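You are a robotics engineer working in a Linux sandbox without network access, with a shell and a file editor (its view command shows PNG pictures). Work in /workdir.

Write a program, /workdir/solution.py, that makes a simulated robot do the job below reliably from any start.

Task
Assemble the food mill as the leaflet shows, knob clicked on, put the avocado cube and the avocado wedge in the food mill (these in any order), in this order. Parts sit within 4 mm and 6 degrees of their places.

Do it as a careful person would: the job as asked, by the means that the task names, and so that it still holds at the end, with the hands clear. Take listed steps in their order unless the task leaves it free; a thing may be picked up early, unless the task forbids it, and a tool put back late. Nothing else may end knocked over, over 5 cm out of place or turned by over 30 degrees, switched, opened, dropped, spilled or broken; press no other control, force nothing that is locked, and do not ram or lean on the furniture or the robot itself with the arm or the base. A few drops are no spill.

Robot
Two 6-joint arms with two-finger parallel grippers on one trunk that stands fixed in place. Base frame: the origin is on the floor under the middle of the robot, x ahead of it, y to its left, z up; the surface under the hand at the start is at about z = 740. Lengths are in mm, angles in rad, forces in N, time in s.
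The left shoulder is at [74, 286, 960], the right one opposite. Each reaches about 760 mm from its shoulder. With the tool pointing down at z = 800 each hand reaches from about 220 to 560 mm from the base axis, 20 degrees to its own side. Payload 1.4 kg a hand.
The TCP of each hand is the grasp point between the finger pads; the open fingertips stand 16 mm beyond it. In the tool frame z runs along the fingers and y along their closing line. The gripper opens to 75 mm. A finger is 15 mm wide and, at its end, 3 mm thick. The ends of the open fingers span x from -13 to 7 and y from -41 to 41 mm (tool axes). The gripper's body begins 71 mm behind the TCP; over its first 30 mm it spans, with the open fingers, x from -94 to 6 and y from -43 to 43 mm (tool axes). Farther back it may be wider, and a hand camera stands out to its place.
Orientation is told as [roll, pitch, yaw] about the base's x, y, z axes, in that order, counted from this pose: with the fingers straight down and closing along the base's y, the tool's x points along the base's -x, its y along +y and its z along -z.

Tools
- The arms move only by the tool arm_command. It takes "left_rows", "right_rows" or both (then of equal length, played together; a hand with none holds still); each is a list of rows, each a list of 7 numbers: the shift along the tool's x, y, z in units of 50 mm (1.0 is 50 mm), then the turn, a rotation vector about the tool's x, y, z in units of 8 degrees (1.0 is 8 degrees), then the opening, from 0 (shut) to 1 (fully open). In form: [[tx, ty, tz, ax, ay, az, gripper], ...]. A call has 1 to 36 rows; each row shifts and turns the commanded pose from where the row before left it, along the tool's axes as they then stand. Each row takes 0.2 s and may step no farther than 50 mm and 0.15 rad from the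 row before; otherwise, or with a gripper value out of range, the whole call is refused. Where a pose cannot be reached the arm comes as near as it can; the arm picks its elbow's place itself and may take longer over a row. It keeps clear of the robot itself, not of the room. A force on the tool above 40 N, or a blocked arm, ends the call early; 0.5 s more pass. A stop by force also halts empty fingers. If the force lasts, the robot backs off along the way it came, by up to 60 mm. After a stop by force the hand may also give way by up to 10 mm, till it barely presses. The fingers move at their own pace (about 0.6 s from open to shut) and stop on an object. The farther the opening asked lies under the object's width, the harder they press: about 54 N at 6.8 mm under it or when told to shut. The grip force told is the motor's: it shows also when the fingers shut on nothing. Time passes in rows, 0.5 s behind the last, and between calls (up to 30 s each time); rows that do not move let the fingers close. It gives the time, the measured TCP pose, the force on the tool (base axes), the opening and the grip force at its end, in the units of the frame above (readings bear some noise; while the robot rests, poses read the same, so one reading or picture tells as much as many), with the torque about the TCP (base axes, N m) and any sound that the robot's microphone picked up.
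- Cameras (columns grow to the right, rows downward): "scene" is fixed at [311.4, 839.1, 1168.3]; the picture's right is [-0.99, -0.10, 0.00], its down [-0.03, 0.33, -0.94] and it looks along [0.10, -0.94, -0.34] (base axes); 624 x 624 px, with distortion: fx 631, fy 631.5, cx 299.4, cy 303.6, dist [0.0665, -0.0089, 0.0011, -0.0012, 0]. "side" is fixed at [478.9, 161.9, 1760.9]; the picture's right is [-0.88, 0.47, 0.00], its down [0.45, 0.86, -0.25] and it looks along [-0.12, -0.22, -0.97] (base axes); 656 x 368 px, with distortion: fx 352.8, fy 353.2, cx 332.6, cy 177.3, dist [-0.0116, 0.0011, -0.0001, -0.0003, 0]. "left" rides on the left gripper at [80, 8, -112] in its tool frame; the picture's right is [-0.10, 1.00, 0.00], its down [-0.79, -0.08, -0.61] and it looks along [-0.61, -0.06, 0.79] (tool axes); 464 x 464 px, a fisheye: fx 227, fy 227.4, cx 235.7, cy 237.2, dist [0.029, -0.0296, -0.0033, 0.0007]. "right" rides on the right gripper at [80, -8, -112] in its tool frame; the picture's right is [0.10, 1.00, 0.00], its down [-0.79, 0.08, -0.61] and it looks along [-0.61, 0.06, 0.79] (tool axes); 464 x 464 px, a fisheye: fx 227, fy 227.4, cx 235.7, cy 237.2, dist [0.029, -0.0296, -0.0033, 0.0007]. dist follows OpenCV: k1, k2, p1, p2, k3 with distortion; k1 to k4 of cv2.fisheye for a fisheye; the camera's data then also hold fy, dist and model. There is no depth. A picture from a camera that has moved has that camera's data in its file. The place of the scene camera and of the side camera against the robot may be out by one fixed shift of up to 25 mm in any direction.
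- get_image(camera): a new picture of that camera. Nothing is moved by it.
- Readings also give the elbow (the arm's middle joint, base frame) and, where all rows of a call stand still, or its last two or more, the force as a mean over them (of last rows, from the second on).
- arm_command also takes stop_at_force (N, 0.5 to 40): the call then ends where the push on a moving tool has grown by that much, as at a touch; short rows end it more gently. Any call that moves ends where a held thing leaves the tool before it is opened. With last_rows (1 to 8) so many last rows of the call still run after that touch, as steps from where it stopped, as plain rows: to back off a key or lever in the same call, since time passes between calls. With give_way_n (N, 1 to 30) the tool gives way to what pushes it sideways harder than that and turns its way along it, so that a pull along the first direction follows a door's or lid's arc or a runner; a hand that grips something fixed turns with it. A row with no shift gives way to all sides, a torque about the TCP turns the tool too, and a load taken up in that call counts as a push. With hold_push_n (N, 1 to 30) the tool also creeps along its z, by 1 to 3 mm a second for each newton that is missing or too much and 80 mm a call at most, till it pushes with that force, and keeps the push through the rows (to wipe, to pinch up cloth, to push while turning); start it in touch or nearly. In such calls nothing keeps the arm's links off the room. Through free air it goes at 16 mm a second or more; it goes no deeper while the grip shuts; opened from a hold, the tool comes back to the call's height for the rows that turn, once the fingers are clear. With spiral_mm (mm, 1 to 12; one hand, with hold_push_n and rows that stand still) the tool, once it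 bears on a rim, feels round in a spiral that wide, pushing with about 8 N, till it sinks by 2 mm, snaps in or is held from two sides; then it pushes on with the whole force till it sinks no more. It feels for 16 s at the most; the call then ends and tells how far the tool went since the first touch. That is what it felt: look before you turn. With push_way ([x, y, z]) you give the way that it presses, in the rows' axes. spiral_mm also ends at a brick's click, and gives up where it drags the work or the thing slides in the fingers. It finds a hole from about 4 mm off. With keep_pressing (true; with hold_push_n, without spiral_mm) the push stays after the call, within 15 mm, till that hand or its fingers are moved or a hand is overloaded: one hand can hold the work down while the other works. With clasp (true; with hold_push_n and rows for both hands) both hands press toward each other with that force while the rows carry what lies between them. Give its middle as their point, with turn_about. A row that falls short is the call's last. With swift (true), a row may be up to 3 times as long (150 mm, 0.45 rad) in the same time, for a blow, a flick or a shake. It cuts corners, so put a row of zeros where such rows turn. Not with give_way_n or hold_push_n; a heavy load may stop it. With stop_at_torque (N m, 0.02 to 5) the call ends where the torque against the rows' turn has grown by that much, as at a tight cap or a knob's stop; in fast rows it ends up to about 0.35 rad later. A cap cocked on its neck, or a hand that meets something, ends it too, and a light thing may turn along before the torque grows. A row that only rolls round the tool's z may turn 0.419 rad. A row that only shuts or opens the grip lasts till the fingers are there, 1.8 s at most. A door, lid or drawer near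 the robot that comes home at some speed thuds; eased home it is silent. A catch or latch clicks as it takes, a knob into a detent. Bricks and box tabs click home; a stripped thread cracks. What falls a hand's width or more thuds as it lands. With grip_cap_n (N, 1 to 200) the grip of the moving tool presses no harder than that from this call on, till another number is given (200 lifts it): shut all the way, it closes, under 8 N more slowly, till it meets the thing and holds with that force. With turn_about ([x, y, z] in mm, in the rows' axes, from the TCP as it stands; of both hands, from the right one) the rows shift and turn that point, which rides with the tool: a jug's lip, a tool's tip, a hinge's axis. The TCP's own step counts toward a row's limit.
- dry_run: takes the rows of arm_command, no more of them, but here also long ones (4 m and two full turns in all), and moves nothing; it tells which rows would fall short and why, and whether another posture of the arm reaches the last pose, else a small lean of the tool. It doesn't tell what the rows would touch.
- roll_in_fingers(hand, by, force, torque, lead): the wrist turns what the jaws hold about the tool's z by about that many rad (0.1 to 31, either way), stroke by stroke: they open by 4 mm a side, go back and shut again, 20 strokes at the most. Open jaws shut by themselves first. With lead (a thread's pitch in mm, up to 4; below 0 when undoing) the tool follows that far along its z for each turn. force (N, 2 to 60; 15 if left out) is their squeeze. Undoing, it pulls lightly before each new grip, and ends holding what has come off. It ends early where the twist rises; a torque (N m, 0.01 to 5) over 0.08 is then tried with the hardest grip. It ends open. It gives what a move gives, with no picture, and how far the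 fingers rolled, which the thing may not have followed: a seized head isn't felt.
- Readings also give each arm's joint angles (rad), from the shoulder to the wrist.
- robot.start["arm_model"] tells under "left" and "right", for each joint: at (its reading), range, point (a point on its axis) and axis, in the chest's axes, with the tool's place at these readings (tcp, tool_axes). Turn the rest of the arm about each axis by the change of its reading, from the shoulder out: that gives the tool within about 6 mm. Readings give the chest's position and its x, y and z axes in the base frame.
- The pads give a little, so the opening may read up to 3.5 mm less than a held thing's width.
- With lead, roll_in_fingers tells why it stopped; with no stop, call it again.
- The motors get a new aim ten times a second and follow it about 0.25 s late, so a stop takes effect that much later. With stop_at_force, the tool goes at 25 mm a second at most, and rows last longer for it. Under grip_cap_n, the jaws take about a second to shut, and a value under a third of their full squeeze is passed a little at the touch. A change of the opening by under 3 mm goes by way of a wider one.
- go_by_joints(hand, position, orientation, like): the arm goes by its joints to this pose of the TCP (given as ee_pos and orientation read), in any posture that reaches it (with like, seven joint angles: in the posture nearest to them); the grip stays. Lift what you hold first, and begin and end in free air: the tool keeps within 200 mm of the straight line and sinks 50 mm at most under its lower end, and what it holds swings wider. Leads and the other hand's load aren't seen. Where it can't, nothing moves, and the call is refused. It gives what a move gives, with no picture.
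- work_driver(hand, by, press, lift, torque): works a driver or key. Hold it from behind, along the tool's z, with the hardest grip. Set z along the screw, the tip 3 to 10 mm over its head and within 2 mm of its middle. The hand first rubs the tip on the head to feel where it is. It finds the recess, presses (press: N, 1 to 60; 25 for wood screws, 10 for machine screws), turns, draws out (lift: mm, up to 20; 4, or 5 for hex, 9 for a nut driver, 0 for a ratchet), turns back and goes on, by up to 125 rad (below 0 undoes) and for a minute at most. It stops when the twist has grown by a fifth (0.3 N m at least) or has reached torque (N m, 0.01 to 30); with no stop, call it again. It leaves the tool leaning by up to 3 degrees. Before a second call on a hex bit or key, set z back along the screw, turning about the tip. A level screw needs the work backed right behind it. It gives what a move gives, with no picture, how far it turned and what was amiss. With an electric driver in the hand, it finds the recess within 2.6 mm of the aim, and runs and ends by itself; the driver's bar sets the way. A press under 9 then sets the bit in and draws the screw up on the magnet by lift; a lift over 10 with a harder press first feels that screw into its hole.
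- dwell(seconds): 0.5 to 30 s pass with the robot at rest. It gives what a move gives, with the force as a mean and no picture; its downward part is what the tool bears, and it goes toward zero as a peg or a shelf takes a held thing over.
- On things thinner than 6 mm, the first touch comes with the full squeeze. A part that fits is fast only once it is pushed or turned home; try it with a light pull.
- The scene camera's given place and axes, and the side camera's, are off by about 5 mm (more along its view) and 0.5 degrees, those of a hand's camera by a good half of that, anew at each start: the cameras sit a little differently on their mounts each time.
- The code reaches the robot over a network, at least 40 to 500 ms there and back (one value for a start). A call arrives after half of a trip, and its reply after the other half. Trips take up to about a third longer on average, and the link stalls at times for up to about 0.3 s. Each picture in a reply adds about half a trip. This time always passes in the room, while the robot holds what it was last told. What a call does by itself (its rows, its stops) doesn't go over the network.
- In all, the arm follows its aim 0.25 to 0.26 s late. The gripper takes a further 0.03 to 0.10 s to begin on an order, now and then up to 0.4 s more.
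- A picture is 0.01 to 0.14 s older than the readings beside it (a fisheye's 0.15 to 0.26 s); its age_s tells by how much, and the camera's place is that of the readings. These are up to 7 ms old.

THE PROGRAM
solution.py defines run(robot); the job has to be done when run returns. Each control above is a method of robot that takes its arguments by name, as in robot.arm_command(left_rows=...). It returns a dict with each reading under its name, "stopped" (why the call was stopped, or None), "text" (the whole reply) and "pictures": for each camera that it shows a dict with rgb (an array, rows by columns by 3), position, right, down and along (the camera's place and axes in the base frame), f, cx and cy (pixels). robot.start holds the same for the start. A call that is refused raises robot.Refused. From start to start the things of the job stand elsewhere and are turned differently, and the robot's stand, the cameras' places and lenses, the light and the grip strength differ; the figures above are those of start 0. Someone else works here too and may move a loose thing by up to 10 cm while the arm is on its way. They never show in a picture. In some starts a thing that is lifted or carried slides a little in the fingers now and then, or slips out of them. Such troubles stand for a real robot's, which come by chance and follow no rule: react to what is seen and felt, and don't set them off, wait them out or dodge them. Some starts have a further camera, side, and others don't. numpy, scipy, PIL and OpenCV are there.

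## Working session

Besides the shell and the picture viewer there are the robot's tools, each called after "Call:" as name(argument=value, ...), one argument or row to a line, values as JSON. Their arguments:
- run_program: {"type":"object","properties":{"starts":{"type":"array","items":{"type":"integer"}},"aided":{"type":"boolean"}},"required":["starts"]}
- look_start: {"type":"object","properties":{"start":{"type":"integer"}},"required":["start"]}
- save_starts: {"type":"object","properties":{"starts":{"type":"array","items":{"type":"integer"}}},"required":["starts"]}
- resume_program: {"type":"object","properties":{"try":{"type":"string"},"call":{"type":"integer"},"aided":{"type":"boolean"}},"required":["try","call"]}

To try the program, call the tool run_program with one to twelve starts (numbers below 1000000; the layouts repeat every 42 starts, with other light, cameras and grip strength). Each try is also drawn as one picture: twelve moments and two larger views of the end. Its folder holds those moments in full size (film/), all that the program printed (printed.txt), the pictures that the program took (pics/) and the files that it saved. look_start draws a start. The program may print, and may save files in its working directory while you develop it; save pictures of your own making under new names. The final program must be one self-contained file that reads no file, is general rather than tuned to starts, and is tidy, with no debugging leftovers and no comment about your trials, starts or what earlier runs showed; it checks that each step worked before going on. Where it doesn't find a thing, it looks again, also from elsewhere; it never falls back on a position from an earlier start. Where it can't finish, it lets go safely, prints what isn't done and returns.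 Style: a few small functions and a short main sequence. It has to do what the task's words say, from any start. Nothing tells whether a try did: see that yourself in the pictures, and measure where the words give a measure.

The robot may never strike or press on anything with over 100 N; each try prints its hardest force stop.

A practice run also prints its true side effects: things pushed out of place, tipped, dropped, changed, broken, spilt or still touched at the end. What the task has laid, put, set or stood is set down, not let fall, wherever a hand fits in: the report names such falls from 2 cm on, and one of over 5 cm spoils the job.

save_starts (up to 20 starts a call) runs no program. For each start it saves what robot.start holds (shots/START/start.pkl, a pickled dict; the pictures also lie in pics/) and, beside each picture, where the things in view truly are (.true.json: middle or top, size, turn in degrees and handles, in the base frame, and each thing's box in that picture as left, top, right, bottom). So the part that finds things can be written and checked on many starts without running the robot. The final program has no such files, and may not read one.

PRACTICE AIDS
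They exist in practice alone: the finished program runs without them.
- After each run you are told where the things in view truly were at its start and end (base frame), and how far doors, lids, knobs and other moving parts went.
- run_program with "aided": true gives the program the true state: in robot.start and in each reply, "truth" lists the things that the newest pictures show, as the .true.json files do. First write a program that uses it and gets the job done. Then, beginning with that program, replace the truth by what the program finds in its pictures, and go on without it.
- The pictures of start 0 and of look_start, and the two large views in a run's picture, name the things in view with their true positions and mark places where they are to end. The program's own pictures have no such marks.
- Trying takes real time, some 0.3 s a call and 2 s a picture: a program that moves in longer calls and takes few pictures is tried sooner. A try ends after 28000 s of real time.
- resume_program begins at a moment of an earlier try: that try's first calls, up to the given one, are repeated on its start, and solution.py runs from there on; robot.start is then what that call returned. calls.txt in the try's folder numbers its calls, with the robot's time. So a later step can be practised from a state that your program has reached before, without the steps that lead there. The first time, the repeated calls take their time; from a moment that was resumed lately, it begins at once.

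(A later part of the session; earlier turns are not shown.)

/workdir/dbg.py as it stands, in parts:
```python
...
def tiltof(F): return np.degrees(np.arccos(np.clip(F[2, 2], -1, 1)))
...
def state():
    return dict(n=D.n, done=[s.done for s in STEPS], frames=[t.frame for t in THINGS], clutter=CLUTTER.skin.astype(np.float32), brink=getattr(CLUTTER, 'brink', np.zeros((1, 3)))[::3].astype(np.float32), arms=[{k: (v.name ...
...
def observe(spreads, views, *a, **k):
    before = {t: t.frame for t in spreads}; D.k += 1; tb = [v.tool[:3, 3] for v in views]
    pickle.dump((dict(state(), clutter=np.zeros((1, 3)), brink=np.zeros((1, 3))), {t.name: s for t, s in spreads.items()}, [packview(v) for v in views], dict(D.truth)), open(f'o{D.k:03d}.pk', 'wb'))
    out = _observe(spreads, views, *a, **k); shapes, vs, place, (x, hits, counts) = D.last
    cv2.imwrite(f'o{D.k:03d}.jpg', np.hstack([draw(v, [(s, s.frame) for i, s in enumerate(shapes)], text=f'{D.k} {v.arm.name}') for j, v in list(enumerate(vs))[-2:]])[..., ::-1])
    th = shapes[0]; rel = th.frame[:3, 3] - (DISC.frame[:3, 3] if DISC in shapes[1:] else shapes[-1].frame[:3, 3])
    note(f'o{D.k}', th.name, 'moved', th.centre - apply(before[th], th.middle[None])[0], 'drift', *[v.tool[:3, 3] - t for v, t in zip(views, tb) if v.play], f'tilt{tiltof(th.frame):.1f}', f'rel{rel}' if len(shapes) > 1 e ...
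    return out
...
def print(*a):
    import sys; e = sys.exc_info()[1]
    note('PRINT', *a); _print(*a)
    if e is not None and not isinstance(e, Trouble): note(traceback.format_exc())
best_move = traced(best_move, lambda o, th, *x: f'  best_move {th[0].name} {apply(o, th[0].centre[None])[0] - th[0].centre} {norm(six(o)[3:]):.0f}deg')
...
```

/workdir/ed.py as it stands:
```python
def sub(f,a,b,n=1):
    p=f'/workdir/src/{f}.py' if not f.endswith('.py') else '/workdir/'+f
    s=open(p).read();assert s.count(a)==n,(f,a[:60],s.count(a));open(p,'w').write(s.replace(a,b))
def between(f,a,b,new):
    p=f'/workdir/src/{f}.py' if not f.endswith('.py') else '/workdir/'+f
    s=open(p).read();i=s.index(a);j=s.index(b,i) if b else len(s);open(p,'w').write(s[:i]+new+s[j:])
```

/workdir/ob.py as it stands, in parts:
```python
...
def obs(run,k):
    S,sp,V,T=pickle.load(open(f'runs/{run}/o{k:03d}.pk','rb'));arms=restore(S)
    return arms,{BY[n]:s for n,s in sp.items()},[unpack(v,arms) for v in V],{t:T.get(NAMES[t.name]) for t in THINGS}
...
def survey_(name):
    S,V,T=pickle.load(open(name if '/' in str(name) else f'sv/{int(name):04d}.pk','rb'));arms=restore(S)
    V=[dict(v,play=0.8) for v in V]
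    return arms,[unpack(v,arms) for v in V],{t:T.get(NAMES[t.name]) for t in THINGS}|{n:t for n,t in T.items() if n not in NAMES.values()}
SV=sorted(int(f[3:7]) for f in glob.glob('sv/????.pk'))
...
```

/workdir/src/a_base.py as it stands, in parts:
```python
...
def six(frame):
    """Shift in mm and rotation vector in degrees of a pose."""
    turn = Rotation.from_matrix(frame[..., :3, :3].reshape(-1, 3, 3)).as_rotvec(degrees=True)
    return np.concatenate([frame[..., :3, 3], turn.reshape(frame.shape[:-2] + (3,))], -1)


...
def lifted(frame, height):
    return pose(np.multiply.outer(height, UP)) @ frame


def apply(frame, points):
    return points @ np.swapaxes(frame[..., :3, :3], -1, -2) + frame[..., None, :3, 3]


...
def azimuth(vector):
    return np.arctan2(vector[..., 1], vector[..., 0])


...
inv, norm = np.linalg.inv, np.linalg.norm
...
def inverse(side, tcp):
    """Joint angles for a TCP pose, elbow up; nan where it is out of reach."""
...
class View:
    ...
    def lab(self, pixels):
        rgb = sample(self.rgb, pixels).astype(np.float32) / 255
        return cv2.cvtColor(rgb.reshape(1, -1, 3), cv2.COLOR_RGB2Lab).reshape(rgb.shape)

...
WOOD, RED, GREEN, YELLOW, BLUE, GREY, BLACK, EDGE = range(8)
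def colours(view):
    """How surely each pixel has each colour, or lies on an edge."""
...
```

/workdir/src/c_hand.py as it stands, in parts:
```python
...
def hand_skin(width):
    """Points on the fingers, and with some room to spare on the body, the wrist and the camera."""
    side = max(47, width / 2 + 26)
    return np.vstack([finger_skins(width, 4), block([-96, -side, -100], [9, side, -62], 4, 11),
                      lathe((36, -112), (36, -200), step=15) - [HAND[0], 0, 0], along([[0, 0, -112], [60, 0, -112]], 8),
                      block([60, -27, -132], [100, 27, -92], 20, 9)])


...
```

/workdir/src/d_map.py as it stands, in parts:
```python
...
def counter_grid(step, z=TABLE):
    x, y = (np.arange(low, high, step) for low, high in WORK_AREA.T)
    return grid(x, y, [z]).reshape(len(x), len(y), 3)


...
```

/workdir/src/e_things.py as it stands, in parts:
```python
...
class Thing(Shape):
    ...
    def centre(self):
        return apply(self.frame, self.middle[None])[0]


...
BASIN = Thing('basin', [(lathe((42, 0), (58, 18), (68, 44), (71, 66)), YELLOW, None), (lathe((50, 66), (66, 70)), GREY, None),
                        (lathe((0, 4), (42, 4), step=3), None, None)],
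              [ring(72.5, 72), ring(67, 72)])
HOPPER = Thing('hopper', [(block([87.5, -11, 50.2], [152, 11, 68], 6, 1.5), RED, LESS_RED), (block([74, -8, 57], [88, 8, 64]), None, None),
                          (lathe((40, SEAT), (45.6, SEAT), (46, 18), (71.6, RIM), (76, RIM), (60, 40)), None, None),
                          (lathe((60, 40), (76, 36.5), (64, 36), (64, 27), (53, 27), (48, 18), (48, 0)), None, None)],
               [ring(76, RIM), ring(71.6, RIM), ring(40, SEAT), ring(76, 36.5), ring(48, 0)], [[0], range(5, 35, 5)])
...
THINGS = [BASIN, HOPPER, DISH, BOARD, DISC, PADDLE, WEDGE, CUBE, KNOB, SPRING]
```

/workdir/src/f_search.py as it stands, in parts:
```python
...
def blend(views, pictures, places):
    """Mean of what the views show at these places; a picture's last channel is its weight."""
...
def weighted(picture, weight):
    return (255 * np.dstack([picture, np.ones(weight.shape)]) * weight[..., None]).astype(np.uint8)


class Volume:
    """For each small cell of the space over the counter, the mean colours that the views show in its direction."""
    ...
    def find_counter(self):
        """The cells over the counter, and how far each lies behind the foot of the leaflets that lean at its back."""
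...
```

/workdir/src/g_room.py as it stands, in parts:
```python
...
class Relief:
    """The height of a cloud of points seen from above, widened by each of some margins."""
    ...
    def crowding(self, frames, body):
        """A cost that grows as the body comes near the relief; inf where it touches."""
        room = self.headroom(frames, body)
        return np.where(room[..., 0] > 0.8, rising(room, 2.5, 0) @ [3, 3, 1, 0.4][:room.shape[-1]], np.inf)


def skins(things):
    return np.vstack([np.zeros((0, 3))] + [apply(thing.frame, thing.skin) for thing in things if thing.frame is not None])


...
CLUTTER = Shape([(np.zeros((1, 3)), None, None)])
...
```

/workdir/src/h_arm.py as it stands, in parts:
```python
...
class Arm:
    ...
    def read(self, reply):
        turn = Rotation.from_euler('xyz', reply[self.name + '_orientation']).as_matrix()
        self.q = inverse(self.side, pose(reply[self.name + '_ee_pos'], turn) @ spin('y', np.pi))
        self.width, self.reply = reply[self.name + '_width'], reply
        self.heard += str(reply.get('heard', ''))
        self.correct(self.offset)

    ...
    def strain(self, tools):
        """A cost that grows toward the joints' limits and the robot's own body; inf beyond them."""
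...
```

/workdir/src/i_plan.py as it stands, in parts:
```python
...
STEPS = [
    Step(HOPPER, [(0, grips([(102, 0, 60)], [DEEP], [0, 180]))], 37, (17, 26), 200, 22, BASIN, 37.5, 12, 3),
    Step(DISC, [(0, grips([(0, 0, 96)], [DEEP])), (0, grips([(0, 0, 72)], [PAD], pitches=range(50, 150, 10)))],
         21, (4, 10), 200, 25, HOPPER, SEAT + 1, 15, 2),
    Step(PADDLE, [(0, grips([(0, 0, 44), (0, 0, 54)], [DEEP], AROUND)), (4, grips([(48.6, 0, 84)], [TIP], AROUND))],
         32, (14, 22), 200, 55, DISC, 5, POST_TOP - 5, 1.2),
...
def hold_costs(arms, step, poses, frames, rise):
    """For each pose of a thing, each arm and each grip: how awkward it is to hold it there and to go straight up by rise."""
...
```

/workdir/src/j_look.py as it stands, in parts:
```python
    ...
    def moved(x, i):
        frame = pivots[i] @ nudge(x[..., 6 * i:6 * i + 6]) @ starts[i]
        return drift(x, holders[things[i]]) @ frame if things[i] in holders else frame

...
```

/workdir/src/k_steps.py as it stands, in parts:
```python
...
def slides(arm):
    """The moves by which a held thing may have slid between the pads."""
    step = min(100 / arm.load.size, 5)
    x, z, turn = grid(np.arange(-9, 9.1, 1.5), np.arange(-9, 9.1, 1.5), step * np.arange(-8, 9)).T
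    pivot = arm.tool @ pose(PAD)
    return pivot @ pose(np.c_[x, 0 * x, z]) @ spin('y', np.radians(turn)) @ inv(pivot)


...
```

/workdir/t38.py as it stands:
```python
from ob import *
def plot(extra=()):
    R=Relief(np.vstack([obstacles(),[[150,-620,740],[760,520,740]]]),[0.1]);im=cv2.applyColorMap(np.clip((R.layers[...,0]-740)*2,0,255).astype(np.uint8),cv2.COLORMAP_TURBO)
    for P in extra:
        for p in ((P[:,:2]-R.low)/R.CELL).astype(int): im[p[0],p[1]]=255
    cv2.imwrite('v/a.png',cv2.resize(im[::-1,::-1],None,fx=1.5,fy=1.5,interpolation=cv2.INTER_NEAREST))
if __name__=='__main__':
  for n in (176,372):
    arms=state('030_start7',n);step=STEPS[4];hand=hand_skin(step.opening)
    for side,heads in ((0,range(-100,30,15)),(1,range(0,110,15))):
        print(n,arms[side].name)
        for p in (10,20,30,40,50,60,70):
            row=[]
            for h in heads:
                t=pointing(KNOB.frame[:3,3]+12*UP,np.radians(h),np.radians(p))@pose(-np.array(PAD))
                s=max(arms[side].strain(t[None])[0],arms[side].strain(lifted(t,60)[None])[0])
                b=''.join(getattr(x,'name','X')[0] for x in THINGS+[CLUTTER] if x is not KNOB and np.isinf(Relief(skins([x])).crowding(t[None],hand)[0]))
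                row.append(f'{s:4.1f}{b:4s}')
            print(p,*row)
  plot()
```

View /workdir/v/a.png

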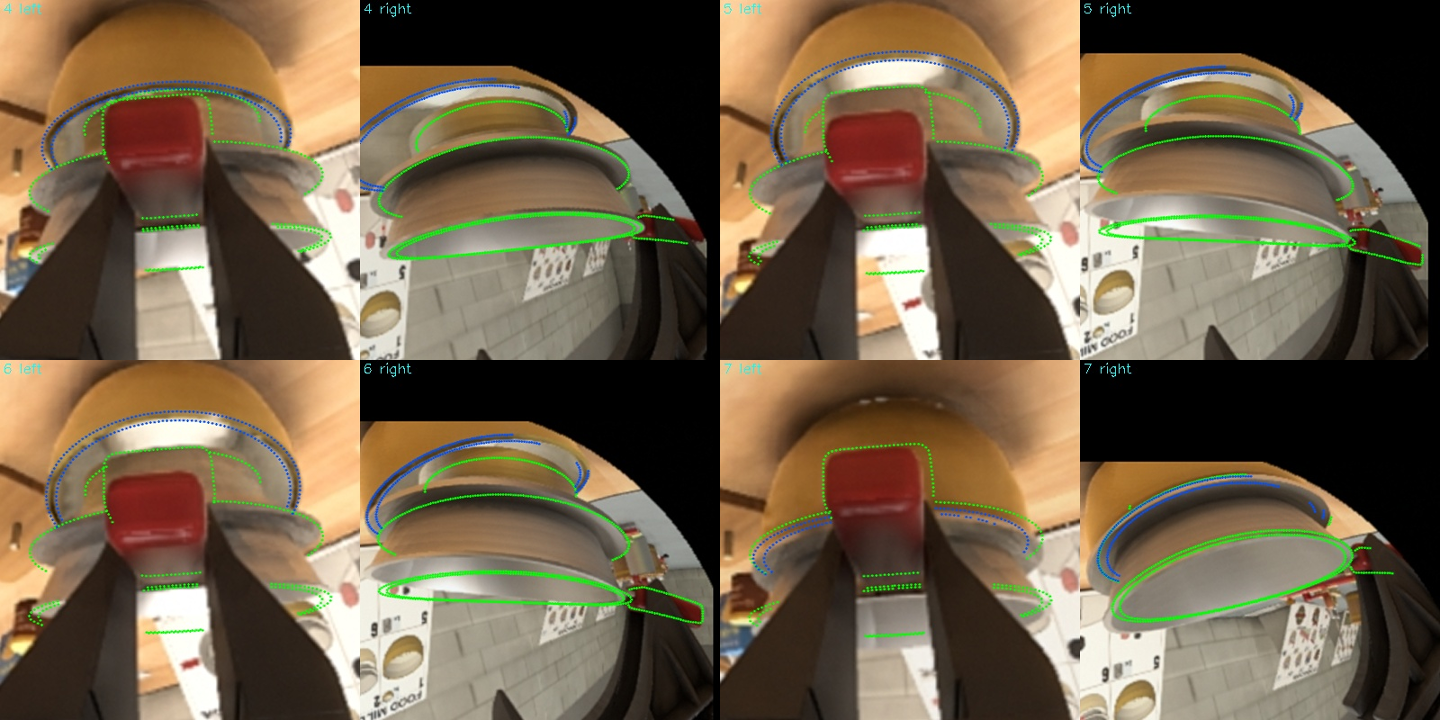

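```bash
cd /workdir && cat > t41.py <<'E'
from ob import *
import re
from multiprocessing import Pool
def job(f):
    cv2.setNumThreads(1);run=f[5:];out=[]
    log=open(f+'/log.txt').read().split('\n')
    for i,l in enumerate(log):
        m=re.search(r' o(\d+) ',l)
        if not m: continue
        k=int(m[1]);arms,sp,V,T=obs(run,k);th=list(sp)[0];arm=next((a for a in arms if a.load),None)
        if not arm or 'best_move' in log[i-1]: continue
        t0=time.time();mv=best_move([th],V,slides(arm),0.01);t0=time.time()-t0
        if np.allclose(mv,np.eye(4)): out.append(None);continue
        d=apply(mv,th.centre[None])[0]-th.centre
        a=observe(sp,V)[th];c=th.centre
        arms,sp,V,T=obs(run,k);th.frame=mv@th.frame;b=observe(sp,V)[th]
        out.append(f'{run} o{k} {th.name} {d} {norm(six(mv)[3:]):.0f}deg {a:.2f}->{b:.2f} diff {th.centre-c} {"FINAL" if "LOWER" in log[i+1] else ""} {t0:.1f}s')
    return out
if __name__=='__main__':
    with Pool(2) as p: R=sum(p.map(job,sorted(glob.glob('runs/029*')+glob.glob('runs/030*'))),[])
    print(len(R));print('\n'.join(r for r in R if r))
E
export OMP_NUM_THREADS=1 OPENBLAS_NUM_THREADS=1; timeout 570 python3 t41.py | cut -c1-150 > t41.out; wc -l t41.out; head -70 t41.out
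```

```text
69 t41.out
267
029_start11 o5 hopper [ 0.59 -0.69 -0.58] 1deg 0.38->0.37 diff [ 0.02 -0.12 -0.02]  1.4s
029_start11 o6 hopper [-0.37  0.43 -0.82] 1deg 0.39->0.38 diff [ 0.24  0.64 -0.15]  1.3s
029_start11 o29 spring [-0.23  1.34  0.64] 0deg 0.43->0.50 diff [-0.06  0.31  0.52]  0.3s
029_start11 o30 spring [-0.23  1.34  0.64] 0deg 0.52->0.57 diff [-0.09  0.29  0.38]  0.2s
029_start11 o31 spring [-0.35  1.97 -0.72] 0deg 0.52->0.32 diff [-0.35  1.96 -0.25] FINAL 0.2s
029_start11 o51 avocado cube [ 2.75 -0.06 -1.91] 0deg 0.15->0.18 diff [ 2.77 -0.05 -1.69]  0.4s
029_start11 o53 avocado cube [ 1.45 -0.05 -2.63] 0deg 0.13->0.05 diff [ 1.5  -0.07 -2.57] FINAL 0.2s
029_start23 o7 hopper [-0.32  0.55  1.36] 0deg 0.57->0.56 diff [-0.07  0.1   0.  ] FINAL 0.9s
029_start23 o35 spring [-0.25  1.46  0.25] 0deg 0.44->0.35 diff [-0.2   1.02  0.47]  0.3s
029_start23 o36 spring [-0.16  0.95  3.21] 0deg 0.42->0.36 diff [-0.11  0.74  4.42]  0.3s
029_start23 o39 spring [-0.3   1.7  -1.23] 0deg 0.07->0.47 diff [-0.4   2.05 -1.56] FINAL 0.2s
029_start23 o54 avocado wedge [1.1  0.4  0.93] 0deg 0.40->0.31 diff [0.85 0.45 0.39] FINAL 0.3s
029_start23 o60 avocado cube [ 4.29  2.13 -2.5 ] 0deg 0.21->0.22 diff [ 4.14  2.05 -2.67]  0.4s
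029_start25 o6 hopper [-0.01  0.33  0.42] 1deg 0.69->0.69 diff [ 0.    0.14 -0.05]  0.8s
029_start25 o37 spring [-0.33  0.19  1.45] 0deg 0.27->0.31 diff [-0.16  0.1   2.59]  0.3s
029_start25 o38 spring [-0.34  0.19  1.45] 0deg 0.39->0.33 diff [ 0.42 -0.22  2.51]  0.3s
029_start25 o39 spring [ 1.25 -0.73  0.38] 0deg 0.26->0.37 diff [ 1.79 -0.98  0.81] FINAL 0.3s
029_start25 o52 avocado wedge [ 1.2  -0.18  0.88] 0deg 0.30->0.27 diff [ 0.59 -0.24 -0.01]  0.6s
029_start25 o53 avocado wedge [ 1.97 -0.72 -0.31] 0deg 0.30->0.29 diff [ 1.06 -0.49 -0.32]  0.6s
029_start25 o60 avocado cube [ 0.6  -0.29 -1.35] 0deg 0.21->0.19 diff [ 0.27 -0.08 -0.35]  0.4s
029_start25 o62 avocado cube [ 0.68 -0.07 -8.05] 0deg 0.06->0.18 diff [ 0.63 -0.04 -8.06] FINAL 0.2s
029_start27 o5 hopper [ 0.41 -0.71 -0.23] 1deg 0.56->0.56 diff [ 0.05 -0.04  0.02]  1.0s
029_start27 o6 hopper [ 0.7  -1.2   0.57] 0deg 0.58->0.58 diff [ 0.04 -0.03  0.01]  0.9s
029_start27 o7 hopper [-0.45  0.79  1.19] 0deg 0.61->0.61 diff [-0.02  0.09  0.04] FINAL 1.0s
029_start27 o25 paddle [-0.22 -0.11  2.11] 0deg 0.44->0.43 diff [0.12 0.1  0.45] FINAL 0.4s
029_start27 o33 spring [-1.84 -1.06 -0.01] 0deg 0.28->0.41 diff [-1.63 -0.95  0.3 ] FINAL 0.4s
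029_start27 o49 avocado wedge [1.88 0.98 0.13] 0deg 0.21->0.21 diff [1.27 0.65 0.35]  0.9s
029_start27 o50 avocado wedge [1.88 0.96 0.15] 0deg 0.29->0.27 diff [ 1.28  0.73 -0.09]  0.6s
029_start27 o51 avocado wedge [1.84 0.73 2.25] 0deg 0.29->0.30 diff [1.88 0.91 1.27] FINAL 0.2s
029_start29 o7 hopper [-0.05  0.24  1.48] 0deg 0.57->0.56 diff [-0.03  0.07  0.08] FINAL 1.3s
029_start29 o13 disc [ 1.53  1.83 -2.36] 0deg 0.65->0.63 diff [ 0.17  0.33 -0.94]  1.0s
029_start29 o29 spring [-0.63 -0.1   1.36] 0deg 0.54->0.58 diff [-0.38 -0.11  0.56]  0.4s
029_start29 o30 spring [ 0.62  0.11 -1.36] 0deg 0.43->0.47 diff [ 0.45  0.12 -0.35]  0.3s
029_start29 o47 avocado wedge [1.7  1.27 0.08] 0deg 0.35->0.33 diff [ 1.8   1.32 -0.58]  0.5s
029_start29 o55 avocado cube [2.64 2.06 0.22] 0deg 0.15->0.11 diff [ 2.2   1.92 -0.57] FINAL 0.3s
029_start6 o6 hopper [ 0.39  0.33 -1.41] 0deg 0.56->0.57 diff [-0.09  0.12 -0.19]  1.0s
029_start6 o32 spring [-0.47 -0.57  1.31] 0deg 0.33->0.50 diff [-1.02 -1.26  1.47]  0.3s
029_start6 o33 spring [-0.47 -0.56  1.31] 0deg 0.28->0.41 diff [-0.91 -1.12  1.48]  0.3s
029_start6 o34 spring [-1.31 -1.57  0.56] 0deg 0.24->0.31 diff [-1.19 -1.41  1.07] FINAL 0.2s
029_start6 o40 knob [-0.31 -0.85  1.92] 0deg 0.56->0.50 diff [-0.16 -0.35  1.05]  0.3s
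029_start6 o41 knob [-0.31 -0.83  1.93] 0deg 0.48->0.38 diff [-0.22 -0.49  1.77]  0.3s
029_start6 o49 avocado wedge [ 1.42 -0.01  0.5 ] 0deg 0.04->0.04 diff [ 1.13 -0.    0.5 ] FINAL 0.3s
030_start1 o7 hopper [-0.92  1.07 -0.5 ] 0deg 0.51->0.55 diff [-0.51  0.27 -0.12] FINAL 1.2s
030_start1 o31 spring [ 1.38 -0.25  0.53] 0deg 0.55->0.38 diff [ 1.54 -0.21  0.88]  0.4s
030_start1 o33 spring [ 0.52 -0.09 -1.4 ] 0deg 0.36->0.37 diff [ 0.27 -0.06 -0.76] FINAL 0.3s
030_start1 o42 knob [ 0.97 -0.   -1.14] 0deg 0.56->0.55 diff [ 1.07  0.04 -0.47]  0.5s
030_start1 o43 knob [ 2.12 -0.   -0.14] 0deg 0.58->0.52 diff [ 1.68  0.03 -0.6 ] FINAL 0.4s
030_start1 o50 avocado wedge [ 0.01  1.94 -0.86] 0deg 0.26->0.28 diff [ 0.05  1.45 -0.73] FINAL 0.3s
030_start1 o56 avocado cube [ 0.16  0.08 -1.49] 0deg 0.22->0.20 diff [ 0.35  0.2  -0.66]  0.4s
030_start1 o57 avocado cube [-0.93 -0.67 -3.15] 0deg 0.17->0.20 diff [-0.55 -0.44 -3.09] FINAL 0.2s
030_start2 o54 avocado wedge [ 1.85  0.72 -0.74] 0deg 0.14->0.21 diff [ 1.49  0.59 -1.02]  0.5s
030_start2 o55 avocado wedge [1.28 0.45 0.64] 0deg 0.23->0.21 diff [0.76 0.27 0.31]  0.5s
030_start2 o56 avocado wedge [1.29 0.44 0.63] 0deg 0.04->0.05 diff [1.56 0.54 0.94] FINAL 0.2s
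030_start2 o61 avocado cube [-1.22  1.69  0.4 ] 0deg 0.18->0.26 diff [-1.44  1.91  1.14]  0.4s
030_start28 o11 hopper [-0.35 -0.64  1.54] 1deg 0.50->0.44 diff [-1.07  1.5   0.4 ]  0.7s
030_start28 o12 hopper [0.43 0.75 1.23] 0deg 0.40->0.31 diff [ 1.13 -2.47  0.67]  0.9s
030_start38 o5 hopper [-0.8   0.64 -4.76] 4deg 0.12->0.37 diff [ 0.56  0.79 -4.64]  0.9s
030_start38 o6 hopper [-1.11  0.9  -2.07] 5deg 0.14->0.37 diff [ 0.7   0.77 -2.6 ]  1.0s
030_start38 o7 hopper [ 1.98 -1.62  5.71] 3deg 0.24->0.38 diff [ 1.43 -2.03  2.02] FINAL 0.9s
030_start38 o51 avocado wedge [ 1.31 -0.63  0.38] 0deg 0.12->0.16 diff [ 0.96 -0.44  0.12] FINAL 0.3s
030_start4 o7 hopper [-0.46  0.53  1.33] 0deg 0.54->0.54 diff [-0.26 -0.15  0.34] FINAL 1.1s
030_start4 o27 paddle [-0.   -0.02 10.06] 0deg 0.44->0.27 diff [ 0.25  0.2  10.19] FINAL 0.7s
030_start4 o34 spring [ 0.9  -0.33  1.15] 0deg 0.58->0.61 diff [ 0.11 -0.03  0.26]  0.3s
030_start4 o50 avocado wedge [ 0.57 -0.2  -1.37] 0deg 0.36->0.31 diff [ 0.68 -0.05 -0.52]  0.6s
030_start4 o57 avocado cube [-1.4   1.48  0.58] 0deg 0.21->0.28 diff [-1.6   1.52  1.94]  0.4s
030_start4 o59 avocado cube [ 0.15 -0.62  2.02] 0deg 0.03->0.02 diff [ 0.17 -0.67  2.22] FINAL 0.2s
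030_start7 o25 paddle [-1.02  0.38  1.04] 0deg 0.29->0.30 diff [-0.54  0.17  0.25] FINAL 0.6s
030_start7 o35 spring [ 0.3   0.27 -2.08] 0deg 0.32->0.50 diff [ 0.9   0.68 -0.73] FINAL 0.4s
```

```bash
cd /workdir && cat > t42.py <<'E'
import re,glob,collections,numpy as np,sys
P=collections.defaultdict(list)
for f in sorted(sum([glob.glob(f'runs/{a}*') for a in sys.argv[1:]],[])):
    log=open(f+'/log.txt').read().split('\n')
    for i,l in enumerate(log):
        m=re.search(r' o(\d+) (.*) moved.* z7[\d.]+ \w\w\w(\S+)',l)
        if m:
            s=[(float(a),int(b)) for a,b in re.findall(r'([\d.]+)\((\d+)\)',m[3])]
            P[m[2]].append((round(s[-1][0]*s[-1][1]/(s[-1][1]+5),2),s[-1][1],len(s),f[5:].replace('_start','/')+':'+m[1]))
        m=re.search(r' o(\d+) (.*) moved.* rel\[.*?\] \w\w\w(\S+) (\w\w\w)(\S+)',l)
        if m and 'LOWER' not in log[i+1] and 'SITS' not in log[i+1]:
            s=np.array([(float(a),int(b)) for a,b in re.findall(r'([\d.]+)\((\d+)\)',m[5])])
            P['mill '+m[4]].append((round(s[:,0]@s[:,1]/(s[:,1].sum()+5),2),int(s[:,1].sum()),f[5:].replace('_start','/')+':'+m[1]))
for k,v in P.items(): print(k,len(v),' '.join(str(x).replace(' ','').replace("'",'').replace('np.float64','') for x in sorted(v)[:7]))
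E
python3 t42.py 029 030
```

```text
hopper 45 (0.25,372,3,029/11:3) (0.25,606,1,030/28:6) (0.27,592,1,030/28:4) (0.29,385,3,030/4:3) (0.3,601,1,030/28:5) (0.33,389,3,029/23:3) (0.34,321,3,029/29:3)
mill bas 39 ((0.38),250,029/25:14) ((0.39),116,029/25:5) ((0.39),370,030/2:5) ((0.39),394,029/25:13) ((0.4),100,029/25:6) ((0.41),236,029/6:6) ((0.41),356,030/2:6)
disc 42 (0.11,352,2,030/38:10) (0.11,386,3,030/38:11) (0.25,320,3,029/25:19) (0.4,284,2,029/25:18) (0.47,231,1,029/25:17) (0.62,320,3,029/6:14) (0.63,344,3,030/2:11)
mill hop 40 ((0.46),1514,030/28:20) ((0.47),1459,030/28:18) ((0.47),1495,030/28:19) ((0.47),1542,030/7:12) ((0.48),1403,029/6:17) ((0.49),1559,030/38:15) ((0.5),1601,030/38:16)
paddle 42 (0.35,365,3,029/23:22) (0.4,311,3,029/23:19) (0.43,383,3,030/2:21) (0.44,324,2,029/23:18) (0.45,356,3,030/28:28) (0.46,444,3,030/1:19) (0.47,329,3,029/6:22)
mill dis 53 ((0.34),421,030/38:27) ((0.34),425,030/38:24) ((0.34),432,030/38:25) ((0.36),392,030/38:26) ((0.37),363,030/38:23) ((0.37),416,030/28:29) ((0.39),435,030/28:31)
spring 39 (0.28,24,3,029/23:30) (0.28,69,3,029/29:27) (0.36,28,3,030/28:38) (0.4,62,2,030/1:28) (0.4,69,3,030/1:29) (0.41,48,1,029/25:33) (0.41,65,2,029/29:26)
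mill pad 44 ((0.3),470,030/38:34) ((0.31),431,030/38:35) ((0.33),402,029/23:38) ((0.34),395,029/23:36) ((0.34),431,030/38:33) ((0.36),415,029/6:32) ((0.37),318,029/11:30)
knob 34 (0.07,70,1,030/28:44) (0.45,80,3,029/11:35) (0.49,82,3,029/25:43) (0.49,83,3,029/27:40) (0.49,85,3,030/4:39) (0.5,82,3,029/23:43) (0.51,83,3,030/2:45)
mill spr 34 ((0.13),95,030/2:48) ((0.14),108,029/23:45) ((0.16),88,029/25:44) ((0.18),103,029/23:44) ((0.19),99,029/25:46) ((0.21),95,029/25:45) ((0.21),110,029/23:46)
avocado wedge 30 (0.33,102,3,029/23:50) (0.46,94,1,030/4:46) (0.5,132,3,030/2:52) (0.51,135,3,030/4:48) (0.54,91,1,030/38:45) (0.54,98,2,029/23:49) (0.54,131,3,030/1:46)
mill kno 57 ((0.4),55,030/4:51) ((0.4),121,029/11:43) ((0.4),153,030/1:56) ((0.46),133,030/1:54) ((0.47),101,030/4:49) ((0.47),111,029/11:44) ((0.48),39,030/4:50)
avocado cube 28 (0.15,108,3,029/25:58) (0.24,105,3,030/2:59) (0.27,73,1,029/25:55) (0.44,81,1,030/4:53) (0.45,111,3,030/38:54) (0.45,114,3,030/4:55) (0.46,105,2,030/2:58)
```

```bash
cd /workdir && cat > t43.py <<'E'
from t38 import *
for n in (44,88):
    arms=state('030_start4',n);step=STEPS[0];hand=hand_skin(step.opening);print(HOPPER.frame[:3,3],tiltof(HOPPER.frame),BASIN.frame[:3,3])
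    for s in (0,1):
      for g in step.poses:
        t=HOPPER.frame@g
        st=max(arms[s].strain(t[None])[0],arms[s].strain(lifted(t,60)[None])[0])
        if st<9:
            b=''.join(getattr(x,'name','X')[0] for x in THINGS+[CLUTTER] if np.isinf(Relief(skins([x])).crowding(t[None],hand)[0]))
            print(n,s,f"h{np.degrees(azimuth(-t[:3, 0])):.0f} p{np.degrees(np.arctan2(-t[2, 0], -t[2, 2])):.0f} {st:.1f} {b} {inverse(arms[s].side,t)}")
    c=hold_costs(arms,step,step.poses,HOPPER.frame[None],60);print(c.min())
    if n==44: plot()
E
export OMP_NUM_THREADS=1 OPENBLAS_NUM_THREADS=1; python3 t43.py
```

```text
[518.11 296.61 740.28] 0.2184139375330974 [566.58 114.03 739.58]
44 0 h95 p-20 2.0 X [-0.41  1.04  1.05  1.16  1.24  1.22]
44 0 h95 p-15 1.4 X [-0.39  1.    1.11  1.11  1.32  1.26]
44 0 h95 p-10 1.1 X [-0.36  0.96  1.15  1.07  1.41  1.29]
44 0 h95 p-5 0.9 X [-0.33  0.93  1.19  1.04  1.49  1.33]
44 0 h95 p0 0.7 X [-0.3   0.9   1.23  1.01  1.57  1.36]
44 0 h95 p5 0.7 X [-0.27  0.88  1.26  0.99  1.66  1.39]
44 0 h95 p10 0.7 X [-0.23  0.86  1.28  0.97  1.75  1.42]
44 0 h95 p15 0.7 X [-0.2   0.85  1.3   0.96  1.83  1.45]
44 0 h95 p20 0.7 X [-0.17  0.85  1.31  0.95  1.92  1.48]
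44 0 h95 p25 0.8 X [-0.14  0.85  1.32  0.95  2.01  1.51]
44 0 h95 p30 0.9 X [-0.1   0.86  1.32  0.95  2.1   1.55]
44 0 h95 p35 1.0 X [-0.07  0.87  1.32  0.96  2.19  1.59]
44 0 h95 p40 1.3 X [-0.04  0.89  1.31  0.98  2.27  1.63]
44 0 h95 p45 1.7 X [-0.01  0.92  1.29  1.01  2.36  1.67]
44 0 h95 p50 2.2 hX [0.02 0.95 1.26 1.05 2.44 1.73]
44 0 h95 p55 3.0 hX [0.04 0.99 1.23 1.1  2.52 1.79]
44 0 h95 p60 4.2 hX [0.06 1.05 1.18 1.17 2.6  1.86]
44 0 h-85 p-40 0.7 hX [ 0.09  1.05  1.23  1.01  2.26 -1.34]
44 0 h-85 p-35 0.6 hX [ 0.07  1.01  1.26  0.98  2.18 -1.38]
44 0 h-85 p-30 0.6 hX [ 0.05  0.97  1.28  0.96  2.09 -1.42]
44 0 h-85 p-25 0.7 hX [ 0.02  0.94  1.3   0.95  2.01 -1.45]
44 0 h-85 p-20 0.7 hX [-0.    0.91  1.31  0.95  1.92 -1.48]
44 0 h-85 p-15 0.8 X [-0.03  0.89  1.32  0.95  1.84 -1.52]
44 0 h-85 p-10 0.9 X [-0.06  0.87  1.32  0.95  1.75 -1.55]
44 0 h-85 p-5 1.0 X [-0.09  0.86  1.32  0.96  1.66 -1.58]
44 0 h-85 p-0 1.1 X [-0.13  0.86  1.31  0.97  1.57 -1.61]
44 0 h-85 p5 1.3 X [-0.16  0.86  1.29  0.99  1.49 -1.65]
44 0 h-85 p10 1.5 X [-0.19  0.87  1.27  1.02  1.4  -1.68]
44 0 h-85 p15 1.8 X [-0.23  0.88  1.25  1.05  1.32 -1.72]
44 0 h-85 p20 2.2 X [-0.26  0.9   1.22  1.09  1.23 -1.75]
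44 0 h-85 p25 2.9 X [-0.29  0.93  1.18  1.13  1.15 -1.8 ]
44 0 h-85 p30 3.7 X [-0.32  0.96  1.13  1.18  1.07 -1.84]
inf
[518.28 296.59 740.5 ] 0.23371938630805983 [566.84 114.03 739.24]
88 0 h95 p-20 1.9  [-0.41  1.04  1.06  1.16  1.24  1.23]
88 0 h95 p-15 1.4  [-0.39  1.    1.11  1.11  1.32  1.26]
88 0 h95 p-10 1.1  [-0.36  0.96  1.16  1.07  1.41  1.29]
88 0 h95 p-5 0.9  [-0.33  0.93  1.2   1.04  1.49  1.33]
88 0 h95 p0 0.7  [-0.3   0.9   1.23  1.01  1.57  1.36]
88 0 h95 p5 0.7  [-0.27  0.88  1.26  0.99  1.66  1.39]
88 0 h95 p10 0.7 X [-0.23  0.86  1.28  0.97  1.75  1.42]
88 0 h95 p15 0.7  [-0.2   0.85  1.3   0.96  1.83  1.45]
88 0 h95 p20 0.7  [-0.17  0.85  1.31  0.95  1.92  1.48]
88 0 h95 p25 0.8  [-0.14  0.85  1.32  0.95  2.01  1.52]
88 0 h95 p30 0.9  [-0.1   0.86  1.32  0.95  2.1   1.55]
88 0 h95 p35 1.1  [-0.07  0.87  1.32  0.96  2.19  1.59]
88 0 h95 p40 1.3 X [-0.04  0.89  1.31  0.98  2.27  1.63]
88 0 h95 p45 1.7 X [-0.01  0.92  1.29  1.01  2.36  1.67]
88 0 h95 p50 2.2 h [0.02 0.95 1.26 1.05 2.44 1.73]
88 0 h95 p55 3.0 h [0.04 0.99 1.23 1.1  2.52 1.79]
88 0 h95 p60 4.3 hX [0.06 1.05 1.18 1.17 2.6  1.87]
88 0 h-85 p-40 0.7 h [ 0.09  1.05  1.23  1.01  2.26 -1.34]
88 0 h-85 p-35 0.6 hX [ 0.07  1.01  1.26  0.98  2.18 -1.38]
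88 0 h-85 p-30 0.6 hX [ 0.05  0.97  1.28  0.97  2.09 -1.42]
88 0 h-85 p-25 0.7 h [ 0.02  0.94  1.3   0.95  2.01 -1.45]
88 0 h-85 p-20 0.7 h [-0.    0.91  1.31  0.95  1.92 -1.48]
88 0 h-85 p-15 0.8  [-0.03  0.89  1.32  0.95  1.84 -1.52]
88 0 h-85 p-10 0.9  [-0.06  0.87  1.32  0.95  1.75 -1.55]
88 0 h-85 p-5 1.0  [-0.09  0.86  1.32  0.96  1.66 -1.58]
88 0 h-85 p-0 1.1 X [-0.13  0.86  1.31  0.97  1.57 -1.61]
88 0 h-85 p5 1.3 X [-0.16  0.86  1.29  0.99  1.49 -1.64]
88 0 h-85 p10 1.5  [-0.19  0.87  1.27  1.02  1.4  -1.68]
88 0 h-85 p15 1.8  [-0.22  0.88  1.25  1.05  1.32 -1.71]
88 0 h-85 p20 2.2  [-0.26  0.9   1.22  1.09  1.23 -1.75]
88 0 h-85 p25 2.8  [-0.29  0.93  1.18  1.13  1.15 -1.79]
88 0 h-85 p30 3.7 X [-0.32  0.96  1.13  1.18  1.07 -1.84]
3.961723310100048
```

View /workdir/v/a.png

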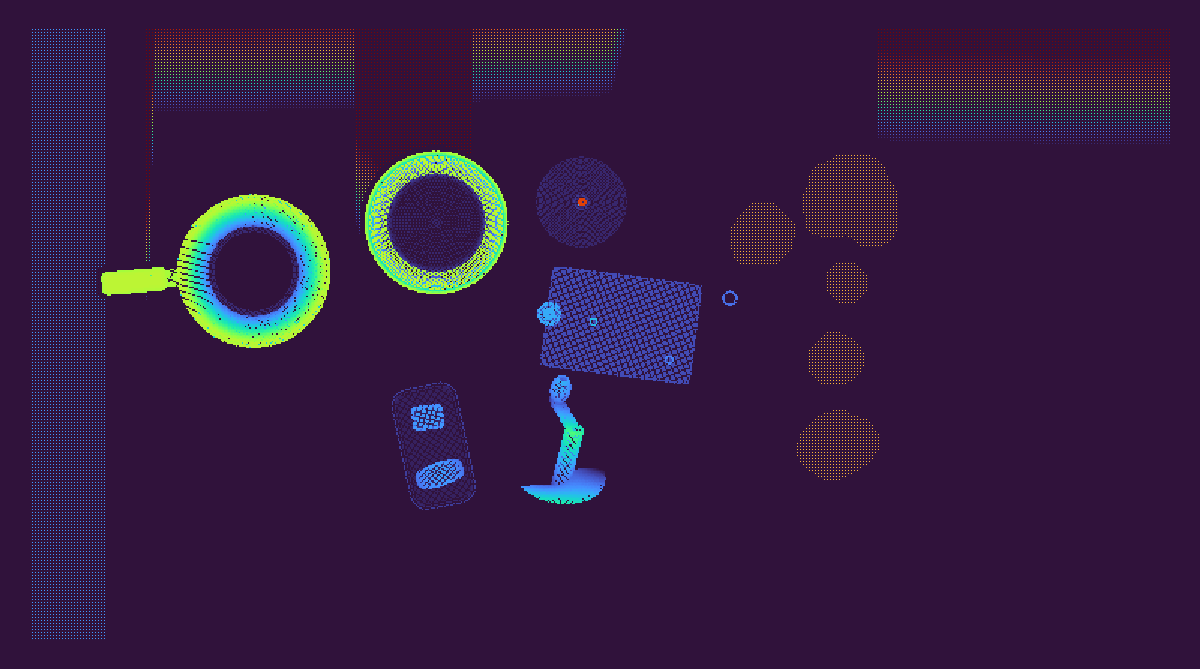

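```bash
cd /workdir && python3 - <<'E'
from ed import *
between('f_search','        foot = ndimage.median_filter(','        self.counter = ndimage.binary_erosion','''        foot = ndimage.median_filter(np.where(self.counter.any(0), (wood * rows).max(0), len(rows)), 21)
        self.behind = 3 * np.maximum(rows - ndimage.grey_closing(foot, 75), 0)  # narrower notches are things' shadows
''')
E
cat > t44.py <<'E'
from ob import *
from multiprocessing import Pool
def job(n):
    cv2.setNumThreads(1);arms,V,T=survey_(n);vol=Volume.__new__(Volume)
    L=blend(V,[weighted(colours(v),v.clear) for v in V],counter_grid(3));vol.cells=np.stack([L,L],2);vol.find_counter()
    im=np.dstack([L[...,WOOD]*255,vol.counter*150,(vol.behind>0)*255]).astype(np.uint8)[::-1,::-1]
    return lab(cv2.resize(im,None,fx=.6,fy=.6,interpolation=cv2.INTER_AREA),str(n)[-14:])
if __name__=='__main__':
    with Pool(2) as p: ims=p.map(job,SV+sorted(glob.glob('runs/0[23][90]*/survey44.pk')))
    print(len(ims));cv2.imwrite('v/a.png',np.vstack([np.hstack((ims+[0*ims[0]]*7)[i:i+7]) for i in range(0,len(ims),7)])[...,::-1])
E
export OMP_NUM_THREADS=1 OPENBLAS_NUM_THREADS=1; python3 t44.py; ls sv | grep -c pk
```

```text
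29
15
```

View /workdir/v/a.png

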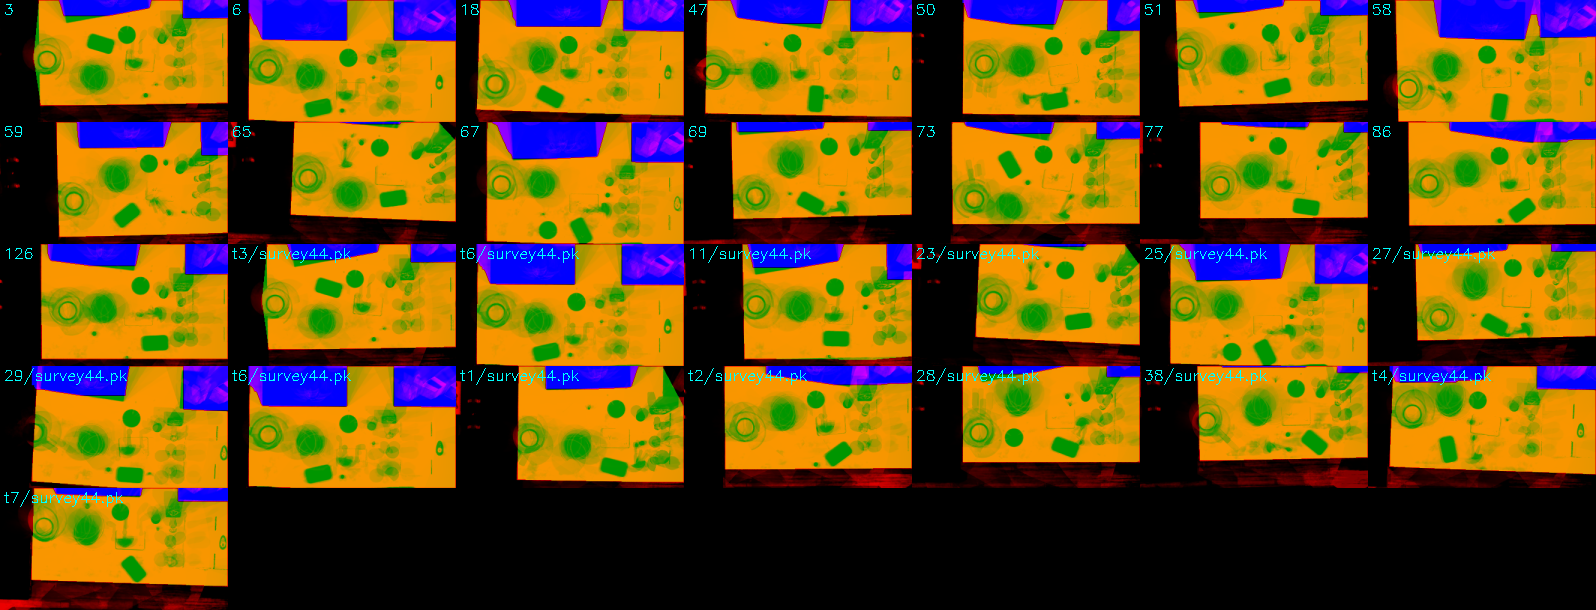

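```bash
cd /workdir && python3 - <<'E'
from ed import *
between('f_search','        foot = ndimage.median_filter(','        self.counter = ndimage.binary_erosion','''        foot = ndimage.median_filter(np.where(self.counter.any(0), (wood * rows).max(0), len(rows)), 41)
        filled = ndimage.grey_closing(foot, 75)  # a deep, narrow notch is a thing's shadow
        self.behind = 3 * np.maximum(rows - np.where(filled - foot > 20, filled, foot), 0)
''')
E
sed -i 's/str(n)\[-14:\])/"")/' t44.py; export OMP_NUM_THREADS=1 OPENBLAS_NUM_THREADS=1; python3 t44.py
```

```text
29
```

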